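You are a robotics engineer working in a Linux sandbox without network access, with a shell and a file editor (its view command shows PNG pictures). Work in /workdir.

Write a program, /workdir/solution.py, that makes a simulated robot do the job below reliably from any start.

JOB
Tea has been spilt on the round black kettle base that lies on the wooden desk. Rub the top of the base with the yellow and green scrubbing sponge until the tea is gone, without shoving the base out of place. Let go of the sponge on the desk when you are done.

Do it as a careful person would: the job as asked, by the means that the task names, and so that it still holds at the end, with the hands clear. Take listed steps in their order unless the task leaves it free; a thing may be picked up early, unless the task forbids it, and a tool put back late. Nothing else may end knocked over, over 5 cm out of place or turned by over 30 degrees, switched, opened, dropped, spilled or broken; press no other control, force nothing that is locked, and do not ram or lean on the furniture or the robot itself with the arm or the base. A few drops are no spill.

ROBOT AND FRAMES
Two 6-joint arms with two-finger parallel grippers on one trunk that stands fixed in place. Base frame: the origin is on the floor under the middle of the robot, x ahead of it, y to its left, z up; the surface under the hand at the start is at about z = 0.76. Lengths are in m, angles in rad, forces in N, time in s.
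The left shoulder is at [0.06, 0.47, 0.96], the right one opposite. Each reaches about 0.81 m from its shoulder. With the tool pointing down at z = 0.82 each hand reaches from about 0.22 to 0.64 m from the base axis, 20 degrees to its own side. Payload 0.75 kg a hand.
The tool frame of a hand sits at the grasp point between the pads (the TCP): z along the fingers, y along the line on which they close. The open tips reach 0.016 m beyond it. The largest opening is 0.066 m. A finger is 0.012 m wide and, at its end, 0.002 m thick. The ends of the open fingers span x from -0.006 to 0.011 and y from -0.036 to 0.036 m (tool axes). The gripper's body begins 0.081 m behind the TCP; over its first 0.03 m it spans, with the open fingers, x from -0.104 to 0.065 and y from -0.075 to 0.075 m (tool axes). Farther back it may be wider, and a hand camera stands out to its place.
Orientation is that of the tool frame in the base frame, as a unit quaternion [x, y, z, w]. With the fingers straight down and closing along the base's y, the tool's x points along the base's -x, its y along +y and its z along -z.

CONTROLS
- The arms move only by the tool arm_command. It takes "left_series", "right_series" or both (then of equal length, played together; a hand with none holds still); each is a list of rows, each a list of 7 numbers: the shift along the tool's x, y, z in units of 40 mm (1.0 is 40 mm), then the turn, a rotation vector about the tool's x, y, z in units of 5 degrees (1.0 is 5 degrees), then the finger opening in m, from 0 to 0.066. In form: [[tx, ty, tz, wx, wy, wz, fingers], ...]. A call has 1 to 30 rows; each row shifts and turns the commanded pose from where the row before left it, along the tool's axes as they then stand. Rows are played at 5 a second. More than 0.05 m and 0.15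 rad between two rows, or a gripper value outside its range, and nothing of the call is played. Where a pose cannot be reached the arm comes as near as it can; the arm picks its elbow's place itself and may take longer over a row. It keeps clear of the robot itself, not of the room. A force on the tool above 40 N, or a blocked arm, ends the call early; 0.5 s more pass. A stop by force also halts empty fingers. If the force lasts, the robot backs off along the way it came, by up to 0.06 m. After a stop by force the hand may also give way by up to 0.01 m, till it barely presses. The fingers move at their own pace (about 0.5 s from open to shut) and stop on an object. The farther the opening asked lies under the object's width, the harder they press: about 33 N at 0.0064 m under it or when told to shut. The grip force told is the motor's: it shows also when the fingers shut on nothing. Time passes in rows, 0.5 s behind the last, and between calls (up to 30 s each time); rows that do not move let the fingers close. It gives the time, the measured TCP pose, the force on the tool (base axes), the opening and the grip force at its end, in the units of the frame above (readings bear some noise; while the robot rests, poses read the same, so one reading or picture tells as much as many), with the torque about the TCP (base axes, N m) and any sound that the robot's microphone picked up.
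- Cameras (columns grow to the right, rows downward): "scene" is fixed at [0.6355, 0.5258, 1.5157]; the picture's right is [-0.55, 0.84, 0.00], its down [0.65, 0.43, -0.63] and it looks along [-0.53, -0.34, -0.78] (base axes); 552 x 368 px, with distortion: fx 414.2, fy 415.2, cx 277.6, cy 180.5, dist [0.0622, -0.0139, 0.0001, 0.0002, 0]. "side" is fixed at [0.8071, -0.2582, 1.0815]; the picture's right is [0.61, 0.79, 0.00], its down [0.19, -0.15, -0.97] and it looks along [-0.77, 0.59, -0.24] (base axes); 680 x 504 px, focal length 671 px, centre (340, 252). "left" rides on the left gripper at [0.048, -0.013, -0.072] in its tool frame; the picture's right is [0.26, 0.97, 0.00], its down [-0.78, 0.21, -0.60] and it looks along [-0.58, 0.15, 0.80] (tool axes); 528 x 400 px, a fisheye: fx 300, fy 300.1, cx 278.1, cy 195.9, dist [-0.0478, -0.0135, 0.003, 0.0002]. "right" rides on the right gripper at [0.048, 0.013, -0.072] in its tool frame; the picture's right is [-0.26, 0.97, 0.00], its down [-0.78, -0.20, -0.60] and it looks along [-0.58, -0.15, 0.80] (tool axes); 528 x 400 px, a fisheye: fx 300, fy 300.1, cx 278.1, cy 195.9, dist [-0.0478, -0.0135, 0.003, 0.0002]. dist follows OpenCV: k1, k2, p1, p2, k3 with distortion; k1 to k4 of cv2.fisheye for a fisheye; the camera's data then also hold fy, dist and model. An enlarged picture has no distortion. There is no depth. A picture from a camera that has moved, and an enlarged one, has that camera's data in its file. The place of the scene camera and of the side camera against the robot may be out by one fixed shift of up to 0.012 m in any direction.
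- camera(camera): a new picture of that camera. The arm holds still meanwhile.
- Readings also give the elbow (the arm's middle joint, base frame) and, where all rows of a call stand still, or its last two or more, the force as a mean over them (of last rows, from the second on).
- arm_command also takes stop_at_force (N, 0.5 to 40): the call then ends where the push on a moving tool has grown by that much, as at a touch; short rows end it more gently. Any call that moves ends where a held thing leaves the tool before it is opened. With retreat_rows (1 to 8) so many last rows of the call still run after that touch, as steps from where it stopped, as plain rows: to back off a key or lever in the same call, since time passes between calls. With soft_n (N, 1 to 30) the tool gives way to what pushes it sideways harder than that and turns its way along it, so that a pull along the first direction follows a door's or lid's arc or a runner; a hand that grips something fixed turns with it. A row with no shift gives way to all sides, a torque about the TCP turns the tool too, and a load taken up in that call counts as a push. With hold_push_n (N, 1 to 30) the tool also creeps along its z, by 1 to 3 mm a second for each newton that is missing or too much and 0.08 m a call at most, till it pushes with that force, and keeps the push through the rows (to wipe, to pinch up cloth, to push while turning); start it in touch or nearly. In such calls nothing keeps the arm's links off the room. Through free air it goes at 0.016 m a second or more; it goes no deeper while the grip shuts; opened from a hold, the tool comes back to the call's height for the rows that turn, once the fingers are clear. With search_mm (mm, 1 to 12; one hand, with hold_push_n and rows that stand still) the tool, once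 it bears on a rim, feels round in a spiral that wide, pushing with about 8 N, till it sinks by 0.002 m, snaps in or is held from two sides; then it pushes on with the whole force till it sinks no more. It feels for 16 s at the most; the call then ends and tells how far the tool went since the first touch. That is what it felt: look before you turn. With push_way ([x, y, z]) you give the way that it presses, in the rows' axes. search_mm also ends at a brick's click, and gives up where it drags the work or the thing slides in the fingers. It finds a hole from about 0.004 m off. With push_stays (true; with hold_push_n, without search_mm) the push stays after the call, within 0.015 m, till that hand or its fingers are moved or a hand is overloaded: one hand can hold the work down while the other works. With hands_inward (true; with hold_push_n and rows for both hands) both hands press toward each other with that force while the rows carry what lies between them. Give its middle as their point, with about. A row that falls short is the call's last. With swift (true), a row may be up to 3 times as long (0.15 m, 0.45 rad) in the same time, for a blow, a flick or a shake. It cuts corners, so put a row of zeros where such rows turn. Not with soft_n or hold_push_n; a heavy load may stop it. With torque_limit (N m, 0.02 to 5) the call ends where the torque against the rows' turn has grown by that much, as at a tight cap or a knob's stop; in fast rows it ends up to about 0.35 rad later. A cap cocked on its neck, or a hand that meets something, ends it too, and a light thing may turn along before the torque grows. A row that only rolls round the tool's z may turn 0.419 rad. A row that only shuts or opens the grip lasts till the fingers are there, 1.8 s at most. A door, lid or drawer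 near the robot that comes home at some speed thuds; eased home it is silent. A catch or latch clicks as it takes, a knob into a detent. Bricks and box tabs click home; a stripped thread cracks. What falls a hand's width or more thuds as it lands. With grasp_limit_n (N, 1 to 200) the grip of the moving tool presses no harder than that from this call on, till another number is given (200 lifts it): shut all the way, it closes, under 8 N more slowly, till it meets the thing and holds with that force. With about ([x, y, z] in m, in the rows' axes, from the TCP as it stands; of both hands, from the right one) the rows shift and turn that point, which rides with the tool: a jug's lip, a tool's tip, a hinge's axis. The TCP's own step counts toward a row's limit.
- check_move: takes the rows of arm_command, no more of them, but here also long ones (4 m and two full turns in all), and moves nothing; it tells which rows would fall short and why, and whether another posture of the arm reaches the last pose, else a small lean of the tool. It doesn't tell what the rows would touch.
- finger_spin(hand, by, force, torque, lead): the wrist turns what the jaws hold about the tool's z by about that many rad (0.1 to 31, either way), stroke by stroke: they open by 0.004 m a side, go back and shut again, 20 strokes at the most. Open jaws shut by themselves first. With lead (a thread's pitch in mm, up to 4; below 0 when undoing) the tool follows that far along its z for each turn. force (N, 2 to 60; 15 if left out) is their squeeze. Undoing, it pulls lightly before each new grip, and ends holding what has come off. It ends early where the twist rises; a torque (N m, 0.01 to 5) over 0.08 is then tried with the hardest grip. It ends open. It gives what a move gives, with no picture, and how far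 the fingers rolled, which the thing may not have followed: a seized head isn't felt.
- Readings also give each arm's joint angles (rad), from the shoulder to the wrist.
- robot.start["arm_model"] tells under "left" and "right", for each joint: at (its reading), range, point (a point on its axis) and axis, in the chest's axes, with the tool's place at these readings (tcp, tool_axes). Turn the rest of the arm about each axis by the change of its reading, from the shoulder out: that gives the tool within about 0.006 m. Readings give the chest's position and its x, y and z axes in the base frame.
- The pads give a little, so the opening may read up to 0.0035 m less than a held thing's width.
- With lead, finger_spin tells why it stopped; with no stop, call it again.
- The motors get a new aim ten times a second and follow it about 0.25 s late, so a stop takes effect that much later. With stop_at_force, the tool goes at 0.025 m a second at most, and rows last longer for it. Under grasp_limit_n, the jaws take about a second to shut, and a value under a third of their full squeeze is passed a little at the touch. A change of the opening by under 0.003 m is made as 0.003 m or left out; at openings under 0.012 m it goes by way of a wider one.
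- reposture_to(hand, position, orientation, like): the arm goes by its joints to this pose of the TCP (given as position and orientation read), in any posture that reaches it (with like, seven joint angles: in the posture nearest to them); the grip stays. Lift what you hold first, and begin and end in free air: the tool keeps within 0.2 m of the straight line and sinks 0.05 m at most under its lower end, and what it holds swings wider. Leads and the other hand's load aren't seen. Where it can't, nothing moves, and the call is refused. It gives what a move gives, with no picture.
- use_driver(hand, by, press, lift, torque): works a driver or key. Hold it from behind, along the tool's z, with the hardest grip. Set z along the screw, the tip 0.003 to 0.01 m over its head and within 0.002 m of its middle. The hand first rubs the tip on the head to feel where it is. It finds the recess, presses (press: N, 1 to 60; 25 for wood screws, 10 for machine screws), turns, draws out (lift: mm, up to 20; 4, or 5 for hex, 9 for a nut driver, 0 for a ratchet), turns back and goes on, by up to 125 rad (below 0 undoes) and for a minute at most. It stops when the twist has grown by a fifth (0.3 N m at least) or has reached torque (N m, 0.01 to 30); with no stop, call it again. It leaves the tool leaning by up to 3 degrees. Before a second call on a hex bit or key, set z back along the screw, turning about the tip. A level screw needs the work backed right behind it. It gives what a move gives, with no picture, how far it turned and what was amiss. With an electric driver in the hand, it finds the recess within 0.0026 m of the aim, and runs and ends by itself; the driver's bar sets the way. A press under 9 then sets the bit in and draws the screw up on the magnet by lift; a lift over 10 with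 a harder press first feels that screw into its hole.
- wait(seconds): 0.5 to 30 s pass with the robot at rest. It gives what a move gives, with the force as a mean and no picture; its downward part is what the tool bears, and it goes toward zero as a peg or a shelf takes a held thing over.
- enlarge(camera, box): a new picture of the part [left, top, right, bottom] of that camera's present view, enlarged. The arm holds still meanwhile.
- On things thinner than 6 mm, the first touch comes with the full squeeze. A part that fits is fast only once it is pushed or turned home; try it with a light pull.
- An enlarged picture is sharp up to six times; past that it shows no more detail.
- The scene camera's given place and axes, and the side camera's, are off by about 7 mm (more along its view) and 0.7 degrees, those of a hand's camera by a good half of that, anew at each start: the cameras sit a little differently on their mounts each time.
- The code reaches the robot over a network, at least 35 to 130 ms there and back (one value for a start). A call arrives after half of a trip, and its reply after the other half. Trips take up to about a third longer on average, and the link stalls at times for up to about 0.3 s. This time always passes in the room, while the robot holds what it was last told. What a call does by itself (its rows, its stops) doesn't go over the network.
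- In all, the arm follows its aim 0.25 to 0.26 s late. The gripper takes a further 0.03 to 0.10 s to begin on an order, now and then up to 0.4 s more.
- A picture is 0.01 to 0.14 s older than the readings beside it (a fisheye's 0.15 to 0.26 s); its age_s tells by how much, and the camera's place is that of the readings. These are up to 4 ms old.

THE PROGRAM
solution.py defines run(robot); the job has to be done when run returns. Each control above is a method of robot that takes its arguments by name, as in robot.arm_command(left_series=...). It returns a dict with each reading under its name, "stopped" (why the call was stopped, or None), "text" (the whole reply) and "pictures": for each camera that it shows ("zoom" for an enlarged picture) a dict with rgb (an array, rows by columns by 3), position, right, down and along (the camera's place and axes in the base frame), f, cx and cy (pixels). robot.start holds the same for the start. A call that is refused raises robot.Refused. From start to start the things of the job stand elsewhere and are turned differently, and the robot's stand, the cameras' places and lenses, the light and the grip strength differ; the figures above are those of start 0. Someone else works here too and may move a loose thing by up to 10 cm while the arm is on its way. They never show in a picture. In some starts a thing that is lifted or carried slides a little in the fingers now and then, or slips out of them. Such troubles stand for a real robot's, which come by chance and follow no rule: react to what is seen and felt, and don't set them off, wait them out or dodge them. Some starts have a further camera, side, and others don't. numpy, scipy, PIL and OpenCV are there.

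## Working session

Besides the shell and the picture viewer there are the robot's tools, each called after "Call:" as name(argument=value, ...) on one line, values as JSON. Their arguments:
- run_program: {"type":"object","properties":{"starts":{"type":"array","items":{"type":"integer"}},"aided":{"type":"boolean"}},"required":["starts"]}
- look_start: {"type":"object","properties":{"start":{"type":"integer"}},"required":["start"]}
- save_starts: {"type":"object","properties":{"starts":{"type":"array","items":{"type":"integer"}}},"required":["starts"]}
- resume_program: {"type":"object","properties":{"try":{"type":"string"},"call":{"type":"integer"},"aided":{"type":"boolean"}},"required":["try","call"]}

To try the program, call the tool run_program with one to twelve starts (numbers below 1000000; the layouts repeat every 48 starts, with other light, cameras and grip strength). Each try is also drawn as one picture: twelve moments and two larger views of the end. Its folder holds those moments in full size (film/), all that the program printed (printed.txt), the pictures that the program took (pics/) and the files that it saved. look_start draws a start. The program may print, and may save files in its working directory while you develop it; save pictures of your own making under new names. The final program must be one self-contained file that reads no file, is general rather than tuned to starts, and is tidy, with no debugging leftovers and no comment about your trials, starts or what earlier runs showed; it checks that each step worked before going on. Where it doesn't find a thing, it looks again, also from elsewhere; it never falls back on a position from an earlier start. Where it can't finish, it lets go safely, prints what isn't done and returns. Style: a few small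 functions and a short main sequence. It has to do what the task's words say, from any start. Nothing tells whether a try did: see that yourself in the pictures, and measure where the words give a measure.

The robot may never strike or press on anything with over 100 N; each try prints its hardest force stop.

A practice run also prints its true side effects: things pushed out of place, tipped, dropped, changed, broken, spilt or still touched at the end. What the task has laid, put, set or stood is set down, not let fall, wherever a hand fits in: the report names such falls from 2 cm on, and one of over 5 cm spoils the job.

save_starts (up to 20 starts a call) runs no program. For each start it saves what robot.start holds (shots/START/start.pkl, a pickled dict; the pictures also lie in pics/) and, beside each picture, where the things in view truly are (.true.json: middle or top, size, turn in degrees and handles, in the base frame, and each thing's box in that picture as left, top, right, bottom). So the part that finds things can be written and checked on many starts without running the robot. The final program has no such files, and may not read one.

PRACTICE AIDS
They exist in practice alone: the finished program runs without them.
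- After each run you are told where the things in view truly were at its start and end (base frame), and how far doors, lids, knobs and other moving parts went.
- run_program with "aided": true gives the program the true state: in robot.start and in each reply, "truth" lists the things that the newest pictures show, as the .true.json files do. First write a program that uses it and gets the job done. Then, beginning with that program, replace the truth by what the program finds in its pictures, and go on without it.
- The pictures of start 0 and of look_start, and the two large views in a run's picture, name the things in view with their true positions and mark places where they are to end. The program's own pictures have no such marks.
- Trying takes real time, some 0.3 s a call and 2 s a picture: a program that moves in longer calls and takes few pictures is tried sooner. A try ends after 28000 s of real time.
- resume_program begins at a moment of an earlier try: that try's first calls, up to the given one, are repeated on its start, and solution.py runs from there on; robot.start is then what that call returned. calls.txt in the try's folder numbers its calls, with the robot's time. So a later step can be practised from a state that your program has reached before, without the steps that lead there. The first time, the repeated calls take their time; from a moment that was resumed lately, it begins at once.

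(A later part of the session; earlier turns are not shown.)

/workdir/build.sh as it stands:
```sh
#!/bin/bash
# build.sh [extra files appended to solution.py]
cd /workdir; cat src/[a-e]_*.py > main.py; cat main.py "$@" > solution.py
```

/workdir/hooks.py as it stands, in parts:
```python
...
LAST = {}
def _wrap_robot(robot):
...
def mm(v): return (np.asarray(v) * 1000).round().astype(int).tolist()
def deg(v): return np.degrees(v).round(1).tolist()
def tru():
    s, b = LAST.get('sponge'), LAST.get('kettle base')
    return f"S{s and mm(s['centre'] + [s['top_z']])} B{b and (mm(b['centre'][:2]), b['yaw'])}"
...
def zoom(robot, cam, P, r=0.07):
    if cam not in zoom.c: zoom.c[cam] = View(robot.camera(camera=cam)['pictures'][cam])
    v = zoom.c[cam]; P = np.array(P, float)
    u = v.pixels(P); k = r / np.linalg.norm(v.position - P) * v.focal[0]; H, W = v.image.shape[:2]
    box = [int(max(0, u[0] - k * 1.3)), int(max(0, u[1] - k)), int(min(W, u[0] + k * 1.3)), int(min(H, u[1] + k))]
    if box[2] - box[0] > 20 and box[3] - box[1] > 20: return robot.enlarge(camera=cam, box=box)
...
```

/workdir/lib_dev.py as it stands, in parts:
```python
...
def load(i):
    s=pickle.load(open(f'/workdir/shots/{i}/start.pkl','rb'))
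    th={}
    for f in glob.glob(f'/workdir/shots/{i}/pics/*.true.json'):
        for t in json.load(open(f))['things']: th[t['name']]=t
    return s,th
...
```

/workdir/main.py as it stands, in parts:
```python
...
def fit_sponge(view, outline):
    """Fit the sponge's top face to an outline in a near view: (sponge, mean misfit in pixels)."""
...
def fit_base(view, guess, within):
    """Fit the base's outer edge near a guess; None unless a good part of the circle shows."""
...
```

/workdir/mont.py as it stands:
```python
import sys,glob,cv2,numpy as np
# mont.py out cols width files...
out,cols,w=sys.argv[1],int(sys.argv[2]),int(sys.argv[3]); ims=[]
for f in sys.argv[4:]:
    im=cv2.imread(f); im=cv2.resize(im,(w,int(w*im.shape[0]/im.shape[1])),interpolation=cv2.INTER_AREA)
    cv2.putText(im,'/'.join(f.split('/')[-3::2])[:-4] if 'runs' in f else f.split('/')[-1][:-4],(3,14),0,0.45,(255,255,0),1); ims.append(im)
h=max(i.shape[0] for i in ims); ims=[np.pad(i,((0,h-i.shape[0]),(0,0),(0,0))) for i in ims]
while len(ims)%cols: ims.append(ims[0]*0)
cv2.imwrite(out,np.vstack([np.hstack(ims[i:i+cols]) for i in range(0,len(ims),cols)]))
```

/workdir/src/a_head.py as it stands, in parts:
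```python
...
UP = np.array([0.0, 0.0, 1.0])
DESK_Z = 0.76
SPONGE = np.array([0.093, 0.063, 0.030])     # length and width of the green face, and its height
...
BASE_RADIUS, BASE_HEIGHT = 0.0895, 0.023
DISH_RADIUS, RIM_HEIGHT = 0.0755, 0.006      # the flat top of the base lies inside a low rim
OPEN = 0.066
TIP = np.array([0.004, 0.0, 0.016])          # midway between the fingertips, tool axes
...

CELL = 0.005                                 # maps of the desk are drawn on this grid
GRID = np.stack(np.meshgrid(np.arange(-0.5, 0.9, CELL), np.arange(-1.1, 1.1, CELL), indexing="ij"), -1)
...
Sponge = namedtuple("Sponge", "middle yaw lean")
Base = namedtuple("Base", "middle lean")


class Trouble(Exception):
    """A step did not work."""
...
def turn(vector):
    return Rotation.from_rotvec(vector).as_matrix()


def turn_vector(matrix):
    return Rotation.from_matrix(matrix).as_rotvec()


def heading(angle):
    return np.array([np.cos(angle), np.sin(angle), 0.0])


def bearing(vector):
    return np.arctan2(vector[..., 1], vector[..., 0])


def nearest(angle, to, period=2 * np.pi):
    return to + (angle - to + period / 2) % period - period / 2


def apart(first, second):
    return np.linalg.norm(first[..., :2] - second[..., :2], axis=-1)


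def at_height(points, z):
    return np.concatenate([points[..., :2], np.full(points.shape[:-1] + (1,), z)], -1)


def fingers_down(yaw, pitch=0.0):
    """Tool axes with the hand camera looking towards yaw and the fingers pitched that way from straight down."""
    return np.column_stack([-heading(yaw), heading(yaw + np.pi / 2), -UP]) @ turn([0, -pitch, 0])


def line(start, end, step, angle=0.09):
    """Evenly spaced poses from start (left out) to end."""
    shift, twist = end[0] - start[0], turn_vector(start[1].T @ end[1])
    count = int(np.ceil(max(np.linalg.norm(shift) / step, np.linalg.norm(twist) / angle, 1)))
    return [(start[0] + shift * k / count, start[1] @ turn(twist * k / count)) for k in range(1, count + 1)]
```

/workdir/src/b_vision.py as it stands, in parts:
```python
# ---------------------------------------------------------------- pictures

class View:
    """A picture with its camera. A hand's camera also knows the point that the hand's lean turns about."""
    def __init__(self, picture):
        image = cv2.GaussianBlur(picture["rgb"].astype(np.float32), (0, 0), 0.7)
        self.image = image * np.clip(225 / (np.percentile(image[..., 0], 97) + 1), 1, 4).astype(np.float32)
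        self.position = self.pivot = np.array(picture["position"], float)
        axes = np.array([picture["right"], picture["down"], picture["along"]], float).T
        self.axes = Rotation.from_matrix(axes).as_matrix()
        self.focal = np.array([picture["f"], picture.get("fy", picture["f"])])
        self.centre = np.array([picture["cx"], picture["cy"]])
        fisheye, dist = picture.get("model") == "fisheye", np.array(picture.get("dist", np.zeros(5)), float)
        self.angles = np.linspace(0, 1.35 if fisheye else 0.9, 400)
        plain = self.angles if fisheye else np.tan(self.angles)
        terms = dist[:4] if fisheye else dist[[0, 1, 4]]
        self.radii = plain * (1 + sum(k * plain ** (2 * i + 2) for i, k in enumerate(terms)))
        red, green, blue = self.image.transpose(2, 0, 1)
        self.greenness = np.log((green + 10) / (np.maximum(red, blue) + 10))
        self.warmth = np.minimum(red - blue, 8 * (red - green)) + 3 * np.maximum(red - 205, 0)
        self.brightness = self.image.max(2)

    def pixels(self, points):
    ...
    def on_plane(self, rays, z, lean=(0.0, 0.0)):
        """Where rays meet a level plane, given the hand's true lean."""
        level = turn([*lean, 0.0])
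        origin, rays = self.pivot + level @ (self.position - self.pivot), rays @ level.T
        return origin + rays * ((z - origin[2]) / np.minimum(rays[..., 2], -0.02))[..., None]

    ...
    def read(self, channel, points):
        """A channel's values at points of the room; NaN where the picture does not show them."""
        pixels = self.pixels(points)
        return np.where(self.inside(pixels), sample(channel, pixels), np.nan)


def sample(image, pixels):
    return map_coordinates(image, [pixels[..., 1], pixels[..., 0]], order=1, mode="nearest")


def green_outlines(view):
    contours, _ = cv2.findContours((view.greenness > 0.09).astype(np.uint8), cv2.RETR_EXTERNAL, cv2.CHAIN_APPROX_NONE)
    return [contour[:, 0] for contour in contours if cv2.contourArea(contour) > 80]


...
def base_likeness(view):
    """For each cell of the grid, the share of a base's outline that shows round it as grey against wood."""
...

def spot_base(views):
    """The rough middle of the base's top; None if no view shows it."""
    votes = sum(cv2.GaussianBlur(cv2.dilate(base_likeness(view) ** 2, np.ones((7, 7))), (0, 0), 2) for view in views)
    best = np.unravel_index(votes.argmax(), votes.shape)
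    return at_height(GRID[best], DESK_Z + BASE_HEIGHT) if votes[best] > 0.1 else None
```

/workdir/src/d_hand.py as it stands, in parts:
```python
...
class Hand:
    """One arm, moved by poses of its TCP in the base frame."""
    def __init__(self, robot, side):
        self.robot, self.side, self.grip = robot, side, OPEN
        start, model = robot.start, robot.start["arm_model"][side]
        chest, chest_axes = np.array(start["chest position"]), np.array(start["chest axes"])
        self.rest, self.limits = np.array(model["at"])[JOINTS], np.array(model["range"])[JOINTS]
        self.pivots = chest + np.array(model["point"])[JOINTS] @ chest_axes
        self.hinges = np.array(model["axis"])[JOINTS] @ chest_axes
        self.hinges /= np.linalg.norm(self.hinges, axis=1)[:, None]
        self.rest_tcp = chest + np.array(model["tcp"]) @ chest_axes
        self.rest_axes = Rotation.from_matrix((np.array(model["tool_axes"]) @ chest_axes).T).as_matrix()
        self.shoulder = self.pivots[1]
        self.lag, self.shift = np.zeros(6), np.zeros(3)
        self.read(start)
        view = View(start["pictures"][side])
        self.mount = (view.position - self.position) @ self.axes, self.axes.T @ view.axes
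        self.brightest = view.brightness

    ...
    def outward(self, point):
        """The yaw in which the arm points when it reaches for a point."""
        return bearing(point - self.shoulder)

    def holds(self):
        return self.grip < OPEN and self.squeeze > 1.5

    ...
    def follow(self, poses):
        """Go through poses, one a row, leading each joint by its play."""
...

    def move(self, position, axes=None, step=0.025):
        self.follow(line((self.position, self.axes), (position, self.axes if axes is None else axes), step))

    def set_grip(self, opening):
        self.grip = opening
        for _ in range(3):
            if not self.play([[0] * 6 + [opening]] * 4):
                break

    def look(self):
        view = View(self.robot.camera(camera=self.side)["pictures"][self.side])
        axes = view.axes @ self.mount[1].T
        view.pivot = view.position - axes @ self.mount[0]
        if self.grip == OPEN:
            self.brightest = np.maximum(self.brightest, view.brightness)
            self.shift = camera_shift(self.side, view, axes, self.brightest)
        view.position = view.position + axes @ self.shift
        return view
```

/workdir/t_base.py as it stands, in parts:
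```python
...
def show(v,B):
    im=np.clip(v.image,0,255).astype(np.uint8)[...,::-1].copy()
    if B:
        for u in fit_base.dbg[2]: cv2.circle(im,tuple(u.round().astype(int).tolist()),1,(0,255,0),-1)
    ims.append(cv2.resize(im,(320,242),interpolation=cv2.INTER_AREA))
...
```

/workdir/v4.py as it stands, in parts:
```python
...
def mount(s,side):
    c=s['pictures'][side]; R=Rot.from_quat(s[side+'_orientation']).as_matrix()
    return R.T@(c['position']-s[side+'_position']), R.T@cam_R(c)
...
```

View /workdir/my/a.png

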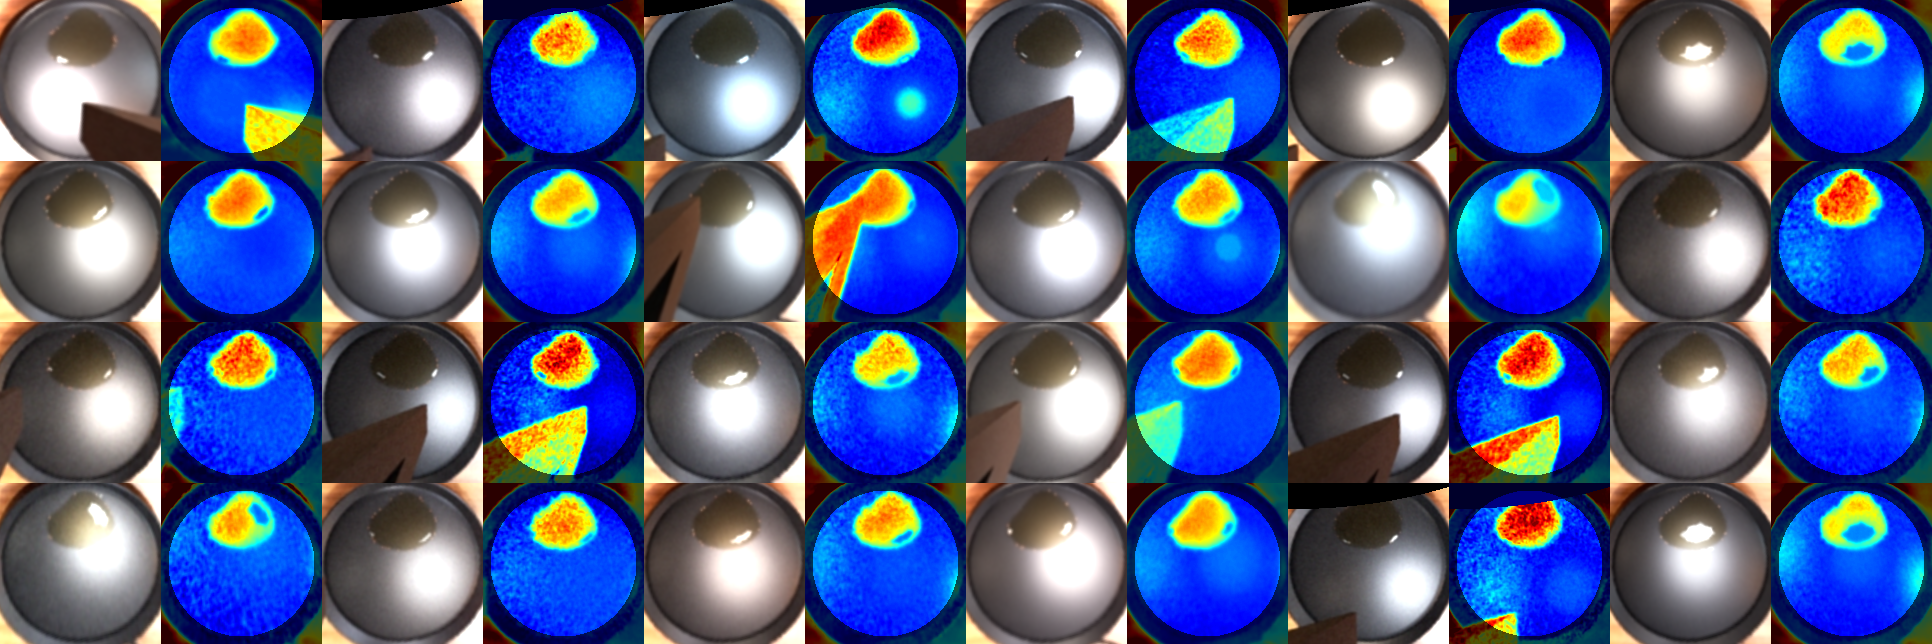

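```bash
cd /workdir/src && python3 - <<'E'
s=open('a_head.py').read()
s=s.replace('''CELL = 0.005 ''','''WRIST, REACH, TWIST = 0.2, 0.588, 2.6        # wrist behind the TCP, its greatest reach, the hand's greatest twist
TRAVEL_Z = 0.93                              # an empty hand travels at least this high

# The sponge is held near one end. Its free end then yields like a brush and cannot drag the light base along.
SQUEEZE = 0.035                              # opening that holds the sponge
EDGE = np.array([0.044, 0.0, 0.032])         # the lower edge of the free end, from the middle of the top face
CARRY = 0.035                                # the sponge is carried this high over the desk
SLIDE = 0.036                                # the open fingers slide this far to come off its end

CELL = 0.005 ''')
s=s.replace('''Base = namedtuple("Base", "middle lean")
''','''Base = namedtuple("Base", "middle lean")
# Where the fingertips sit on the sponge: along it from its middle, under its top, and the fingers' pitch.
Grip = namedtuple("Grip", "along depth pitch", defaults=(0.026, 0.020, 0.0))
''')
s=s.replace('''def line(start''','''def level(lean):
    """The turn from the hand's axes as read to its true axes."""
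    return turn([*lean, 0.0])


def line(start''')
open('a_head.py','w').write(s)

s=open('b_vision.py').read()
s=s.replace('''        level = turn([*lean, 0.0])
        origin, rays = self.pivot + level @ (self.position - self.pivot), rays @ level.T
''','''        origin, rays = self.pivot + level(lean) @ (self.position - self.pivot), rays @ level(lean).T
''')
s=s.replace('''        self.brightness = self.image.max(2)
''','''        self.yellowness = np.where(green < 225, np.log((green + 10) / (blue + 10)), np.nan)
        self.brightness = self.image.max(2)
''')
s=s.replace('''def spot_base(views):
    """The rough middle of the base's top; None if no view shows it."""
    votes = sum(cv2.GaussianBlur(cv2.dilate(base_likeness(view) ** 2, np.ones((7, 7))), (0, 0), 2) for view in views)
''','''def spot_base(views, wrong):
    """The rough middle of the base's top, away from places that proved wrong; None if no view shows it."""
    votes = sum(cv2.GaussianBlur(cv2.dilate(base_likeness(view) ** 2, np.ones((7, 7))), (0, 0), 2) for view in views)
    for place in wrong:
        votes[apart(GRID, place) < 0.06] = 0
''')
s+='''def bare_desk(views):
    """For each cell of the grid, how surely the desk round it is bare wood, from -1 to 1."""
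    votes = np.zeros(GRID.shape[:2], np.float32)
    for view in views:
        red, green, blue = (view.read(view.image[..., i], at_height(GRID, DESK_Z)) for i in range(3))
        steep = apart(GRID, view.position) < 2 * (view.position[2] - DESK_Z)
        votes += steep & (red > 130) & (blue < 0.68 * red) & (green > 0.55 * red) & (green < red) & (green > blue)
    return cv2.GaussianBlur(np.minimum(votes, 1) * 2 - 1, (0, 0), 0.04 / CELL)


'''
open('b_vision.py','w').write(s)

s=open('d_hand.py').read()
s=s.replace('''        self.lag, self.shift = np.zeros(6), np.zeros(3)
''','''        self.lag, self.shift = np.zeros(6), np.zeros(3)
        self.held = None
''').replace("self.robot, self.side, self.grip = robot, side, OPEN","self.robot, self.side, self.fingers = robot, side, OPEN").replace("self.grip","self.fingers")
s=s.replace('''    def holds(self):''','''    def yaw(self, position, axes):
        """The yaw of a pose, counted the way round that the wrist can turn."""
        return nearest(bearing(axes[:, 1]) - np.pi / 2, self.outward(position))

    def reaches(self, position, axes):
        wrist = position - WRIST * axes[:, 2]
        return (np.linalg.norm(wrist - self.shoulder) < REACH and apart(wrist, self.shoulder) > 0.17
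                and abs(self.yaw(position, axes) - self.outward(position)) < TWIST)

    def holds(self):''')
a=s.index("    def move("); b=s.index("    def set_grip")
s=s[:a]+'''    def move(self, position, axes=None, step=0.03, about=np.zeros(3)):
        """Go to a pose so that the point about (tool axes) keeps to a straight line."""
        axes = self.axes if axes is None else axes
        swing = self.yaw(position, axes) - self.yaw(self.position, self.axes)
        tilt = turn_vector(self.axes.T @ turn(-UP * swing) @ axes)
        start, end = self.position + self.axes @ about, position + axes @ about
        count = int(np.ceil(max(np.linalg.norm(end - start) / step, np.hypot(swing, np.linalg.norm(tilt)) / 0.11, 1)))
        shares = np.arange(1, count + 1) / count
        turns = [turn(UP * swing * share) @ self.axes @ turn(tilt * share) for share in shares]
        self.follow((start + (end - start) * share - now @ about, now) for share, now in zip(shares, turns))

    def travel(self, position, axes):
        """Take the empty hand to a pose, over the top of whatever stands on the desk."""
        if apart(position, self.position) > 0.06:
            if self.position[2] < TRAVEL_Z - 0.02:
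                self.move(self.raised(self.position, self.axes))
            if position[2] < TRAVEL_Z - 0.02:
                self.move(self.raised(position, axes), axes, step=0.04)
        self.move(position, axes, step=0.04 if position[2] > TRAVEL_Z - 0.02 else 0.02)

    def raised(self, position, axes):
        """The place above a pose at travelling height, drawn in towards the shoulder as far as the reach demands."""
        above = at_height(position, TRAVEL_Z)
        beyond = np.linalg.norm(above - WRIST * axes[:, 2] - self.shoulder) - REACH
        return above - heading(self.outward(above)) * max(1.2 * beyond, 0)

    def park(self):
        place = at_height(self.shoulder + [0.22, -0.05 * np.sign(self.shoulder[1]), 0], 1.05)
        if np.linalg.norm(place - self.position) > 0.04:
            self.travel(place, fingers_down(0.0))

'''+s[b:]
s=s.replace("def set_grip(","def set_fingers(")
s=s.replace('''        view.position = view.position + axes @ self.shift
        return view
''','''        view.position = view.position + axes @ self.shift
        return view

    def unhidden(self, view, pixels):
        """Which pixels of one of this hand's views lie clear of its open fingers."""
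        axes = view.axes @ self.mount[1].T
        rays, camera = view.rays(pixels.astype(float)) @ axes, (view.position - view.pivot) @ axes
        crossing = camera + rays * (TIP[2] - camera[2]) / np.maximum(rays[..., 2:], 0.01)
        return view.inside(pixels, 3) & ((np.abs(crossing[..., 1]) < 0.0305) | (crossing[..., 0] > 0.0115))
''')
open('d_hand.py','w').write(s)
E
cat > e_job.py <<'E'
# ---------------------------------------------------------------- looking for things

def fixed_views(robot):
    names = [name for name in robot.start["pictures"] if name not in ("left", "right")]
    return [View(robot.camera(camera=name)["pictures"][name]) for name in names]


def search(robot, hands, spot, name):
    """Look for a thing from where the cameras are, then with the arms out of the way, then all round each arm."""
    found = spot(fixed_views(robot) + [hand.look() for hand in hands])
    if found is not None:
        return found
    for hand in hands:
        hand.park()
    views = fixed_views(robot)
    for hand in hands:
        for angle in np.sign(hand.shoulder[1]) * np.array([-0.9, 0.0, 0.9, 1.8]):
            hand.travel(at_height(hand.shoulder + 0.3 * heading(angle), 1.05), fingers_down(angle))
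            views.append(hand.look())
            found = spot(views)
            if found is not None:
                return found
        hand.park()
    raise Trouble(f"the {name} is nowhere to be seen")


def make_room(hands, working):
    for hand in hands:
        if hand is not working:
            hand.park()


def look_over_base(hand, base, height, swing):
    """Bring the base into the gap between the fingers and measure it: (view, base), the base None if it isn't there."""
    sight = np.array([-0.36, -hand.mount[0][1] / (TIP[2] - hand.mount[0][2]), 1.0])
    for pitch in (0.0, 0.15, 0.3, 0.45):
        axes = fingers_down(hand.outward(base.middle) + swing, pitch)
        position = base.middle - axes @ (hand.mount[0] + sight * height / -(axes @ sight)[2])
        if hand.reaches(position, axes):
            break
    hand.travel(position, axes)
    view = hand.look()
    return view, fit_base(view, base, 0.13)


def find_base(robot, hands):
    """The hand that is nearer to the base, and the base as it sees it."""
    wrong = []
    for _ in range(3):
        middle = search(robot, hands, lambda views: spot_base(views, wrong), "kettle base")
        hand = min(hands, key=lambda one: apart(one.shoulder, middle))
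        make_room(hands, hand)
        _, base = look_over_base(hand, Base(middle, np.zeros(2)), 0.26, 0.0)
        if base is not None:
            return hand, base
        wrong.append(middle)
    raise Trouble("nothing that looks like the kettle base proves to be it")


def find_tea(hand, base):
    """The base measured anew and the tea on it, as points from its middle. Glare moves between the two looks."""
    steps = np.arange(-DISH_RADIUS, DISH_RADIUS, 0.001)
    dish = at_height(np.stack(np.meshgrid(steps, steps), -1), -RIM_HEIGHT)
    inside, tea = apart(dish, np.zeros(2)) < DISH_RADIUS - 0.002, np.zeros(dish.shape[:2], bool)
    for height, swing in ((0.24, -0.5), (0.21, 0.5)):
        view, base = look_over_base(hand, base, height, swing)
        if base is None:
            raise Trouble("the kettle base is no longer where it was")
        pixels = view.pixels(view.pivot + (base.middle + dish - view.pivot) @ level(base.lean))
        yellow = np.where(inside & hand.unhidden(view, pixels), sample(view.yellowness, pixels), np.nan)
        yellow = np.nan_to_num(yellow - np.nanmedian(yellow))
        tea |= cv2.GaussianBlur(yellow, (0, 0), 1.2) > 0.15
    return base, dish[tea] if tea.sum() > 10 else np.zeros((0, 3))


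def measure_sponge(hand, guess):
    """The sponge as a near picture shows it."""
    view = hand.look()
    for outline in sorted(green_outlines(view), key=len, reverse=True)[:3]:
        outline = outline[hand.unhidden(view, outline)][::3]
        if len(outline) > 30 and apart(view.on_plane(view.rays(outline.mean(0)), guess.middle[2]), guess.middle) < 0.15:
            sponge, misfit = fit_sponge(view, outline)
            if misfit < 2.0:
                return sponge._replace(yaw=nearest(sponge.yaw, guess.yaw, np.pi))
    raise Trouble("the sponge does not lie as it did")


# ---------------------------------------------------------------- handling the sponge

def grasp_pose(sponge, grip, side=1, roll=0.0, push=0.0):
    """The hand's pose on a lying sponge; it may be rolled so that one finger is low, and that finger pushed inwards."""
    ahead, across = heading(sponge.yaw), heading(sponge.yaw + np.pi / 2) * side
    axes = turn(ahead * roll * side) @ fingers_down(sponge.yaw, grip.pitch)
    low_tip = sponge.middle + ahead * grip.along + across * (push - OPEN / 2) - UP * grip.depth
    return low_tip - axes @ (TIP - [0, side * OPEN / 2, 0]), level(sponge.lean).T @ axes


def can_grasp(hand, sponge, grip):
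    stations = (grip._replace(along=0.0, depth=-0.06), grip._replace(along=grip.along + SLIDE, depth=-0.01))
    return all(hand.reaches(*grasp_pose(sponge, station)) for station in stations)


def plan_grasp(hand, sponge, pitches):
    """The sponge with the yaw from which this hand can take it, and the grip; None if it is out of reach."""
    facing = nearest(sponge.yaw, hand.outward(sponge.middle), np.pi)
    plans = ((sponge._replace(yaw=facing + flip), Grip(pitch=pitch))
             for pitch in pitches for flip in (0.0, np.pi))
    return next((plan for plan in plans if can_grasp(hand, *plan)), None)


def slip_over(hand, sponge, grip, side):
    """The sponge fills the open hand exactly: one finger goes down first and pushes it into line for the other."""
    def pose(roll, push, depth):
        return grasp_pose(sponge, grip._replace(depth=depth), side, roll, push)

    stations = [(hand.position, hand.axes), pose(0.21, -0.005, -0.012), pose(0.21, -0.005, 0.006),
                pose(0.21, 0.004, 0.006), pose(0.0, 0.009, 0.006), pose(0.0, 0.011, grip.depth)]
    legs = [line(start, end, step, 0.045) for start, end, step in
            zip(stations, stations[1:], (0.008, 0.006, 0.004, 0.02, 0.005))]
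    hand.follow(legs[0] + legs[1] + legs[1][-1:] + legs[2] + legs[3] + legs[4])


def pick_up(hand, sponge, grip):
    """Take the sponge by one end, measuring it on the way down, and lift it."""
    side = 1 if np.sin(hand.outward(sponge.middle) - sponge.yaw) > 0 else -1
    hand.travel(*grasp_pose(sponge, grip._replace(along=0.0, depth=-0.06)))
    sponge = measure_sponge(hand, sponge)
    for _ in range(4):
        if not hand.reaches(*grasp_pose(sponge, grip)):
            raise Trouble("the sponge lies out of this hand's reach")
        hover = grasp_pose(sponge, grip._replace(along=0.0, depth=-0.014), side, 0.21, -0.005)
        hand.move(*hover, step=0.02)
        before, sponge = sponge, measure_sponge(hand, sponge)
        if apart(before.middle, sponge.middle) < 0.003 and np.linalg.norm(hand.position - hover[0]) < 0.005:
            break
    slip_over(hand, sponge, grip, side)
    sponge = measure_sponge(hand, sponge)
    tip = hand.position + level(sponge.lean) @ hand.axes @ TIP
    along, across, height = (tip - sponge.middle) @ turn(UP * sponge.yaw)
    if abs(along - grip.along) > 0.01 or abs(across) > 0.005 or abs(height + grip.depth) > 0.008:
        raise Trouble("the fingers did not get round the sponge")
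    hand.held = grip._replace(along=along, depth=-height), sponge.lean
    hand.set_fingers(SQUEEZE)
    hand.move(hand.position + UP * CARRY, step=0.01)


def carry(hand, position, axes):
    """Move the held sponge, turning it about its middle."""
    grip, _ = hand.held
    hand.move(position, axes, step=0.02, about=TIP + turn([0, grip.pitch, 0]) @ [grip.along, 0, 0])


def clings(hand):
    """Whether green still shows at the fingertips."""
    view = hand.look()
    gap = np.stack(np.meshgrid(np.linspace(-0.006, 0.011, 10), np.linspace(-0.031, 0.031, 40)), -1)
    points = view.pivot + at_height(gap, TIP[2]) @ (view.axes @ hand.mount[1].T).T
    return np.mean(view.read(view.greenness, points) > 0.09) > 0.02


def let_go(hand):
    """Open and slide off the sponge's end; where it clings to the fingers, go back and rock them free."""
    hand.set_fingers(OPEN)
    hand.held = None
    position, axes = hand.position, hand.axes
    away = heading(hand.yaw(position, axes)) * SLIDE + UP * 0.026
    for rock in (0.35, -0.35, 0.35, -0.35):
        hand.move(position + away, axes, step=0.006)
        if not clings(hand):
            return
        hand.move(position, axes, step=0.01)
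        for pitch in (rock, -rock):
            rocked = axes @ turn([0, pitch, 0])
            hand.move(position + (axes - rocked) @ TIP, rocked, about=TIP)
        hand.move(position, axes, about=TIP)
    raise Trouble("the sponge clings to the fingers")


def free_place(robot, hand, base, near, taker=None):
    """Where and how this hand can lay the sponge on bare desk; with a taker, that hand can take it from there."""
    grip, lean = hand.held
    way = (base.middle - near)[:2]
    between = near[:2] + np.clip((GRID - near[:2]) @ way / (way @ way + 1e-9), 0, 1)[..., None] * way
    cost = apart(GRID, between) + 0.2 * apart(GRID, near) - 0.05 * bare_desk(robot.views)
    usable = (apart(GRID, base.middle) > BASE_RADIUS + 0.085) & (apart(GRID, between) < 0.15)
    for one in (hand, taker or hand):
        usable &= apart(GRID, one.shoulder) < REACH - 0.015
    now = hand.yaw(hand.position, hand.axes)
    for cell in GRID[usable][np.argsort(cost[usable])][:1500:3]:
        for swing in sorted(np.arange(-12, 12) * np.pi / 12, key=abs):
            sponge = Sponge(at_height(cell, DESK_Z + SPONGE[2]), now + swing, lean)
            if can_grasp(hand, sponge, grip) and (taker is None or can_take(taker, sponge)):
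                return sponge
    raise Trouble("there is no free place for the sponge")


def can_take(hand, sponge):
    """Whether a hand can take the sponge with reach to spare."""
    farther = sponge.middle + 0.015 * heading(hand.outward(sponge.middle))
    return plan_grasp(hand, sponge._replace(middle=farther, lean=np.zeros(2)), (0.0, 0.15)) is not None


def put_down(hand, place):
    position, axes = grasp_pose(place, hand.held[0])
    carry(hand, position + UP * CARRY, axes)
    hand.move(position - UP * 0.001, axes, step=0.008)
    let_go(hand)


def fetch_sponge(robot, hands, wiper, base):
    """Get the sponge into the wiping hand; the other hand first brings it over if need be. Tells where it lay."""
    helper = next(hand for hand in hands if hand is not wiper)
    middle, yaw = search(robot, hands, spot_sponge, "sponge")
    sponge = Sponge(middle, yaw, np.zeros(2))
    plan = plan_grasp(wiper, sponge, (0.0, 0.15))
    bringing = None if plan else plan_grasp(helper, sponge, (0.0, 0.15, 0.3, 0.45))
    if bringing:
        make_room(hands, helper)
        pick_up(helper, *bringing)
        sponge = free_place(robot, helper, base, sponge.middle, wiper)
        put_down(helper, sponge)
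        sponge = sponge._replace(lean=np.zeros(2))
    plan = plan or plan_grasp(wiper, sponge, (0.0, 0.15, 0.3, 0.45))
    if not plan:
        raise Trouble("the sponge lies out of reach")
    make_room(hands, wiper)
    pick_up(wiper, *plan)
    return sponge.middle


# ---------------------------------------------------------------- rubbing

def rub_pose(hand, base, yaw, tilt, out, height):
    """The pose with the sponge's free edge that far out from the base's middle and that high over its top."""
    grip, _ = hand.held
    edge = base.middle - heading(yaw) * out + UP * (height - RIM_HEIGHT)
    tip = edge + fingers_down(yaw, tilt) @ ([-grip.along, 0, grip.depth] - EDGE)
    axes = fingers_down(yaw, tilt + grip.pitch)
    return tip - axes @ TIP, level(base.lean).T @ axes


def plan_strokes(hand, base, tea):
    """(yaw, tilt) of overlapping strokes from the base's middle to its rim that cover the tea."""
    strokes = {}
    for yaw in hand.outward(base.middle) + np.linspace(-TWIST, TWIST, 61):
        for tilt in (0.6, 0.45, 0.27):
            if all(hand.reaches(*rub_pose(hand, base, yaw, tilt, out, 0.015)) for out in (0.0, DISH_RADIUS)):
                strokes[yaw] = tilt
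    chosen = []
    while len(tea) and strokes and len(chosen) < 10:
        covered = {yaw: (tea @ heading(yaw) < 0.005) & (np.abs(tea @ heading(yaw + np.pi / 2)) < 0.016)
                   for yaw in strokes}
        best = max(strokes, key=lambda yaw: covered[yaw].sum())
        if not covered[best].any():
            break
        chosen.append((best, strokes[best]))
        tea = tea[~covered[best]]
    return sorted(chosen)


def rub(hand, base, tea, press):
    """Rub out to the rim and back along each stroke, measuring the base before each and easing off if it gives."""
    strokes = plan_strokes(hand, base, tea)
    if not strokes:
        raise Trouble("the tea is out of reach")
    for number, (yaw, tilt) in enumerate(strokes):
        for _ in range(3):
            carry(hand, *rub_pose(hand, base, yaw, tilt, 0.02, 0.02))
            before, base = base, fit_base(hand.look(), base, 0.13)
            if base is None:
                raise Trouble("the kettle base is no longer where it was")
            if apart(before.middle, base.middle) < 0.012:
                break
        if number and apart(before.middle, base.middle) > 0.008:
            press -= 0.003
        outs = np.linspace(0.0, DISH_RADIUS - 0.008, 14)
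        hand.follow([rub_pose(hand, base, yaw, tilt, 0.0, height) for height in np.linspace(0.014, 0.004 - press, 5)]
                    + [rub_pose(hand, base, yaw, tilt, out, 0.004 - press) for out in outs])
        hand.follow([rub_pose(hand, base, yaw, tilt, out, -press) for out in outs[::-1]]
                    + [rub_pose(hand, base, yaw, tilt, 0.0, height) for height in (0.0, 0.01, 0.02)])
    return base


# ---------------------------------------------------------------- the job

def run(robot):
    hands = [Hand(robot, "left"), Hand(robot, "right")]
    robot.views = [View(picture) for picture in robot.start["pictures"].values()]
    wiper, base = find_base(robot, hands)
    base, tea = find_tea(wiper, base)
    home = fetch_sponge(robot, hands, wiper, base)
    base = rub(wiper, base, tea, 0.010)
    put_down(wiper, free_place(robot, wiper, base, home))
    base, tea = find_tea(wiper, base)
    wiper.park()
E
cd .. && cat >> hooks.py <<'E'
import builtins, functools
def _log(name, show):
    f = globals()[name]
    def g(*a, **k):
        try: r = f(*a, **k)
        except Trouble as e: print(f" t{LAST.get('t', 0):.0f} {name} TROUBLE {e}", tru()); raise
        print(f" t{LAST.get('t', 0):.0f} {name}", show(r, *a)); return r
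    globals()[name] = g
def _sp(s): return f"{mm(s.middle)} {deg(s.yaw):.0f} {deg(s.lean)}"
_log('fit_sponge', lambda r, *a: f"{_sp(r[0])} e{r[1]:.2f} n{len(a[1])} {tru()}")
_log('fit_base', lambda r, *a: r and f"{mm(r.middle)} {deg(r.lean)} n{fit_base.dbg[0]} e{fit_base.dbg[1]:.2f} {tru()}")
_log('find_tea', lambda r, *a: f"{len(r[1])} {len(r[1]) and mm(r[1].mean(0))}")
_log('pick_up', lambda r, h, *a: f"{h.side} {mm(h.held[0])} {h.squeeze} shift{mm(h.shift)} {tru()}")
_log('free_place', lambda r, *a: _sp(r))
_log('clings', lambda r, *a: f"{r} {tru()}")
_log('plan_strokes', lambda r, *a: deg(np.array(r)))
_run = run
def run(robot):
    robot = _wrap_robot(robot)
    try: _run(robot)
    finally:
        b = LAST.get('kettle base')
        if b:
            for cam in ('scene', 'side'):
                if cam in robot.start['pictures']: zoom(robot, cam, b['centre'], 0.09)
E
./build.sh hooks.py && python3 -c "import solution"
```

```text
(no output)
```

Call:
run_program(starts=[27,22], aided=true)

```text
start 27: the program ran to its end; ended at 129 s after 81 calls; force stops 0; side effects: none; picture: runs/021_start27/film.png
truly, at the start (base frame, m): sponge middle [0.453, -0.053, 0.776]; kettle base middle [0.44, 0.12, 0.771], turned -90.0 degrees; iron cord middle [0.604, 0.128, 0.795]; gooseneck holder middle [0.493, 0.389, 0.801], turned -90.0 degrees; soldering station power switch middle [0.61, -0.154, 0.819], turned to -12.0 degrees (shut -12.0, open 12.0); solder reel middle [0.562, -0.21, 0.796], turned -90.0 degrees; soldering iron middle [0.591, 0.463, 0.869], turned -6.0 degrees; soldering station heat dial middle [0.606, -0.116, 0.788], turned to 0.0 degrees (shut 0.0, open 180.0)
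truly, at the end (base frame, m): sponge middle [0.333, -0.027, 0.776]; gooseneck holder middle [0.493, 0.389, 0.801], turned -90.0 degrees; needle-nose pliers middle [0.456, 0.498, 0.765], turned -140.0 degrees; soldering iron middle [0.591, 0.463, 0.869], turned -6.0 degrees; flux brush middle [0.515, -0.51, 0.769], turned -90.0 degrees; usb stick middle [0.534, 0.449, 0.764], turned 110.0 degrees; lithium cell middle [0.548, -0.431, 0.769], turned -85.0 degrees; test cradle clamp middle [0.6, -0.543, 0.847], turned to 105.0 degrees (shut 0.0, open 105.0); driver board middle [0.555, -0.31, 0.764], turned -82.0 degrees; iron stand middle [0.603, 0.518, 0.826], turned -90.0 degrees; lithium cell middle [0.611, -0.441, 0.769], turned -85.0 degrees; kettle base middle [0.44, 0.12, 0.771], turned -90.0 degrees
truly, parts that move: soldering station power switch turns from -12 (shut) to 12 (open) degrees: -12 at the start, -12 to -12 on the way, -12 at the end; soldering station heat dial turns from 0 (shut) to 180 (open) degrees: 0 at the start, 0 to 0 on the way, 0 at the end; cordless drill trigger slides from 0 (shut) to 8 (open) mm: -0 at the start, -0 to -0 on the way, -0 at the end; test cradle clamp turns from 0 (shut) to 105 (open) degrees: 105 at the start, 105 to 105 on the way, 105 at the end; small monitor power switch turns from -12 (shut) to 12 (open) degrees: -12 at the start, -12 to -12 on the way, -12 at the end; drill chuck turns from 0 (shut) to 360 (open) degrees: -0 at the start, -0 to -0 on the way, -0 at the end
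 t5 fit_base [439, 115, 783] [-0.3, -0.3] n31 e0.38 S[453, -53, 776, 792] B([440, 120], -90.0)
 t7 fit_base [439, 117, 784] [-0.5, -0.5] n35 e0.37 S[453, -53, 776, 792] B([440, 120], -90.0)
 t10 fit_base [439, 115, 782] [-0.2, 0.3] n29 e0.42 S[453, -53, 776, 792] B([440, 120], -90.0)
 t10 find_tea 2485 [-40, 2, -6]
 t18 fit_sponge [453, -53, 791] 42 [1.0, 0.0] e0.32 n115 S[453, -53, 776, 792] B([440, 120], -90.0)
 t20 fit_sponge [451, -54, 788] 42 [-0.1, 0.1] e0.40 n156 S[453, -53, 776, 792] B([440, 120], -90.0)
 t24 fit_sponge [449, -48, 789] 45 [1.1, 0.1] e0.63 n134 S[449, -48, 776, 792] B([440, 120], -90.0)
 t29 pick_up right [26, 22, 300] 7.5 shift[-2, 0, -1] S[449, -45, 810, 827] B([440, 120], -90.0)
 t29 free_place [325, -30, 790] 72 [1.1, 0.1]
 t36 clings False S[327, -31, 776, 792] B([440, 120], -90.0)
 t46 fit_sponge [327, -31, 793] 68 [2.1, -0.8] e0.29 n142 S[327, -31, 776, 792] B([440, 120], -90.0)
 t47 fit_sponge [326, -31, 793] 68 [1.3, -0.1] e0.31 n189 S[327, -31, 776, 792] B([440, 120], -90.0)
 t52 fit_sponge [334, -38, 793] 62 [2.2, 0.4] e0.39 n131 S[336, -38, 776, 792] B([440, 120], -90.0)
   STOP stopped in row 2 (left hand): the held thing left the tool; the commanded pose is now the measured one
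 t57 pick_up left [27, 17, 0] 5.5 shift[-4, 5, 4] S[337, -40, 801, 821] B([440, 120], -90.0)
 t57 plan_strokes [[-38.2, 15.5], [-8.4, 15.5], [21.4, 15.5]]
 t61 fit_base [445, 117, 782] [-2.6, -1.1] n14 e0.53 S[454, 102, 818, 846] B([440, 120], -90.0)
 t72 fit_base [440, 120, 783] [-1.8, -0.3] n14 e0.52 S[465, 116, 818, 843] B([440, 120], -90.0)
 t82 fit_base [433, 123, 785] [-0.0, 1.0] n14 e0.52 S[458, 129, 819, 846] B([440, 120], -90.0)
 t91 free_place [325, -30, 790] 22 [2.2, 0.4]
 t99 clings True S[337, -26, 776, 792] B([440, 120], -90.0)
 t108 clings True S[340, -27, 776, 792] B([440, 120], -90.0)
 t117 clings False S[333, -27, 776, 792] B([440, 120], -90.0)
 t123 fit_base [438, 118, 785] [-0.4, -0.2] n30 e0.37 S[333, -27, 776, 792] B([440, 120], -90.0)
 t126 fit_base [437, 116, 782] [-0.3, 0.3] n31 e0.42 S[333, -27, 776, 792] B([440, 120], -90.0)
 t126 find_tea 0 0

start 22: the program crashed; ended at 23 s after 27 calls; force stops 0; side effects: sponge is still touched; picture: runs/021_start22/film.png
truly, at the start (base frame, m): sponge middle [0.387, -0.119, 0.776]; kettle base middle [0.54, 0.17, 0.771], turned -90.0 degrees
truly, at the end (base frame, m): sponge middle [0.383, -0.112, 0.776]; solder reel middle [0.662, -0.16, 0.796], turned -90.0 degrees; driver board middle [0.655, -0.26, 0.764], turned -82.0 degrees; soldering station heat dial middle [0.706, -0.066, 0.788], turned to 0.0 degrees (shut 0.0, open 180.0); soldering station power switch middle [0.71, -0.104, 0.819], turned to -12.0 degrees (shut -12.0, open 12.0); kettle base middle [0.54, 0.17, 0.771], turned -90.0 degrees; lithium cell middle [0.648, -0.381, 0.769], turned -85.0 degrees; soldering station middle [0.773, -0.06, 0.805], turned -90.0 degrees; plywood tag middle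 [0.745, -0.27, 0.762], turned -96.0 degrees; flux brush middle [0.615, -0.46, 0.769], turned -90.0 degrees; iron cord middle [0.704, 0.177, 0.795]; lithium cell middle [0.71, -0.391, 0.769], turned -85.0 degrees; gooseneck holder middle [0.593, 0.439, 0.801], turned -90.0 degrees; needle-nose pliers middle [0.556, 0.548, 0.765], turned -140.0 degrees
truly, parts that move: soldering station heat dial turns from 0 (shut) to 180 (open) degrees: 0 at the start, 0 to 0 on the way, 0 at the end; soldering station power switch turns from -12 (shut) to 12 (open) degrees: -12 at the start, -12 to -12 on the way, -12 at the end; cordless drill trigger slides from 0 (shut) to 8 (open) mm: -0 at the start, -0 to -0 on the way, -0 at the end; drill chuck turns from 0 (shut) to 360 (open) degrees: -0 at the start, -0 to -0 on the way, -0 at the end
 t5 fit_base [544, 174, 781] [-0.3, -0.4] n27 e0.47 S[387, -119, 776, 792] B([540, 170], -90.0)
 t6 fit_base [544, 173, 784] [-0.4, -1.1] n31 e0.41 S[387, -119, 776, 792] B([540, 170], -90.0)
 t9 fit_base [538, 171, 783] [-0.1, 0.1] n29 e0.41 S[387, -119, 776, 792] B([540, 170], -90.0)
 t9 find_tea 2532 [-42, -1, -6]
 t16 fit_sponge [385, -119, 786] 3 [0.2, 1.5] e0.29 n146 S[387, -119, 776, 792] B([540, 170], -90.0)
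 t18 fit_sponge [385, -117, 788] 2 [-0.1, 1.1] e0.29 n194 S[387, -119, 776, 792] B([540, 170], -90.0)
 t22 fit_sponge [388, -107, 779] 9 [1.1, 0.5] e0.46 n153 S[383, -112, 776, 792] B([540, 170], -90.0)
 t22 pick_up TROUBLE the fingers did not get round the sponge S[383, -112, 776, 792] B([540, 170], -90.0)
Traceback (most recent call last):
  File "solution.py", line 800, in run
    try: _run(robot)
         ~~~~^^^^^^^
  File "solution.py", line 738, in run
    home = fetch_sponge(robot, hands, wiper, base)
  File "solution.py", line 666, in fetch_sponge
    pick_up(helper, *bringing)
    ~~~~~~~^^^^^^^^^^^^^^^^^^^
  File "solution.py", line 785, in g
    try: r = f(*a, **k)
             ~^^^^^^^^^
  File "solution.py", line 588, in pick_up
    raise Trouble("the fingers did not get round the sponge")
<run_path>.Trouble: the fingers did not get round the sponge
```

```bash
cd /workdir && wc -l main.py; ls runs/021_start27/pics/*.png | xargs -n1 basename | tr '\n' ' '; python3 mont.py my/a.png 5 380 $(ls runs/021_start22/pics/*_right.png | tail -n 3) $(ls runs/021_start27/pics/*.png | grep -v -e _side -e _scene | tail -n 12)
```

```text
742 main.py
000_left.png 000_right.png 000_scene.png 000_side.png 001_scene.png 002_side.png 003_left.png 004_right.png 008_left.png 010_left.png 012_left.png 014_scene.png 015_side.png 016_left.png 017_right.png 022_right.png 024_right.png 027_right.png 036_right.png 042_left.png 044_left.png 047_left.png 053_left.png 058_left.png 064_left.png 073_left.png 081_left.png 088_left.png 092_left.png 094_left.png 096_scene.png 097_zoom.png 098_side.png 099_zoom.png 
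```

View /workdir/my/a.png

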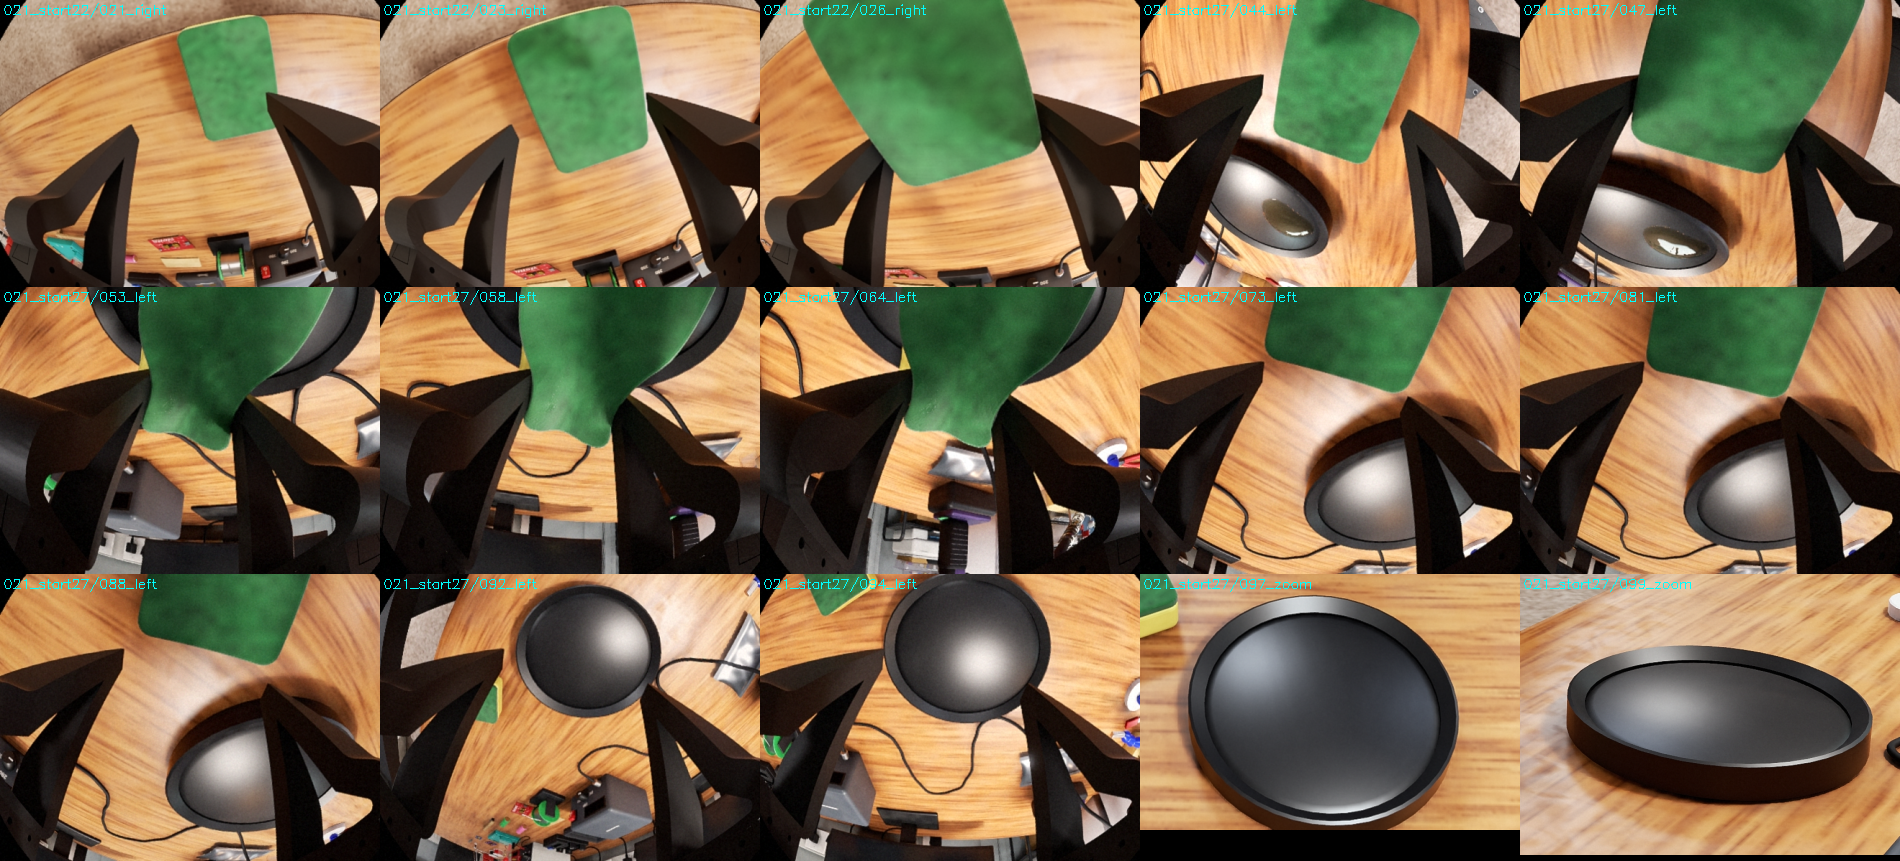

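```bash
cd /workdir && python3 - <<'E'
import json,numpy as np,cv2
for f in ['021_start22/pics/023_right','021_start22/pics/026_right','021_start27/pics/027_right','021_start27/pics/047_left']:
    print(f,json.load(open('runs/'+f+'.json'))['position'])
ims=[cv2.imread('runs/'+f+'.png') for f in ['021_start22/pics/026_right','021_start27/pics/027_right','021_start27/pics/047_left']]
a=np.hstack(ims); a=(255*(a/255.)**0.7).astype(np.uint8)
E=[cv2.imread('runs/021_start22/film/'+f) for f in sorted(__import__('os').listdir('runs/021_start22/film'))[-3:]]
print(sorted(__import__('os').listdir('runs/021_start22/film')),[e.shape for e in E])
b=np.hstack([cv2.resize(e,(528,400)) for e in E])
cv2.imwrite('my/a.png',np.vstack([a,b]))
E
```

```text
021_start22/pics/023_right [0.3391, -0.1327, 0.8935]
021_start22/pics/026_right [0.3674, -0.094, 0.8566]
021_start27/pics/027_right [0.407, -0.0652, 0.8362]
021_start27/pics/047_left [0.3432, -0.0583, 0.8663]
['00_0s.png', '01_0s.png', '02_0s.png', '03_6s.png', '04_9s.png', '05_9s.png', '06_15s.png', '07_15s.png', '08_22s.png', '09_23s.png', '10_23s.png', '11_23s.png'] [(400, 640, 3), (400, 640, 3), (400, 640, 3)]
```

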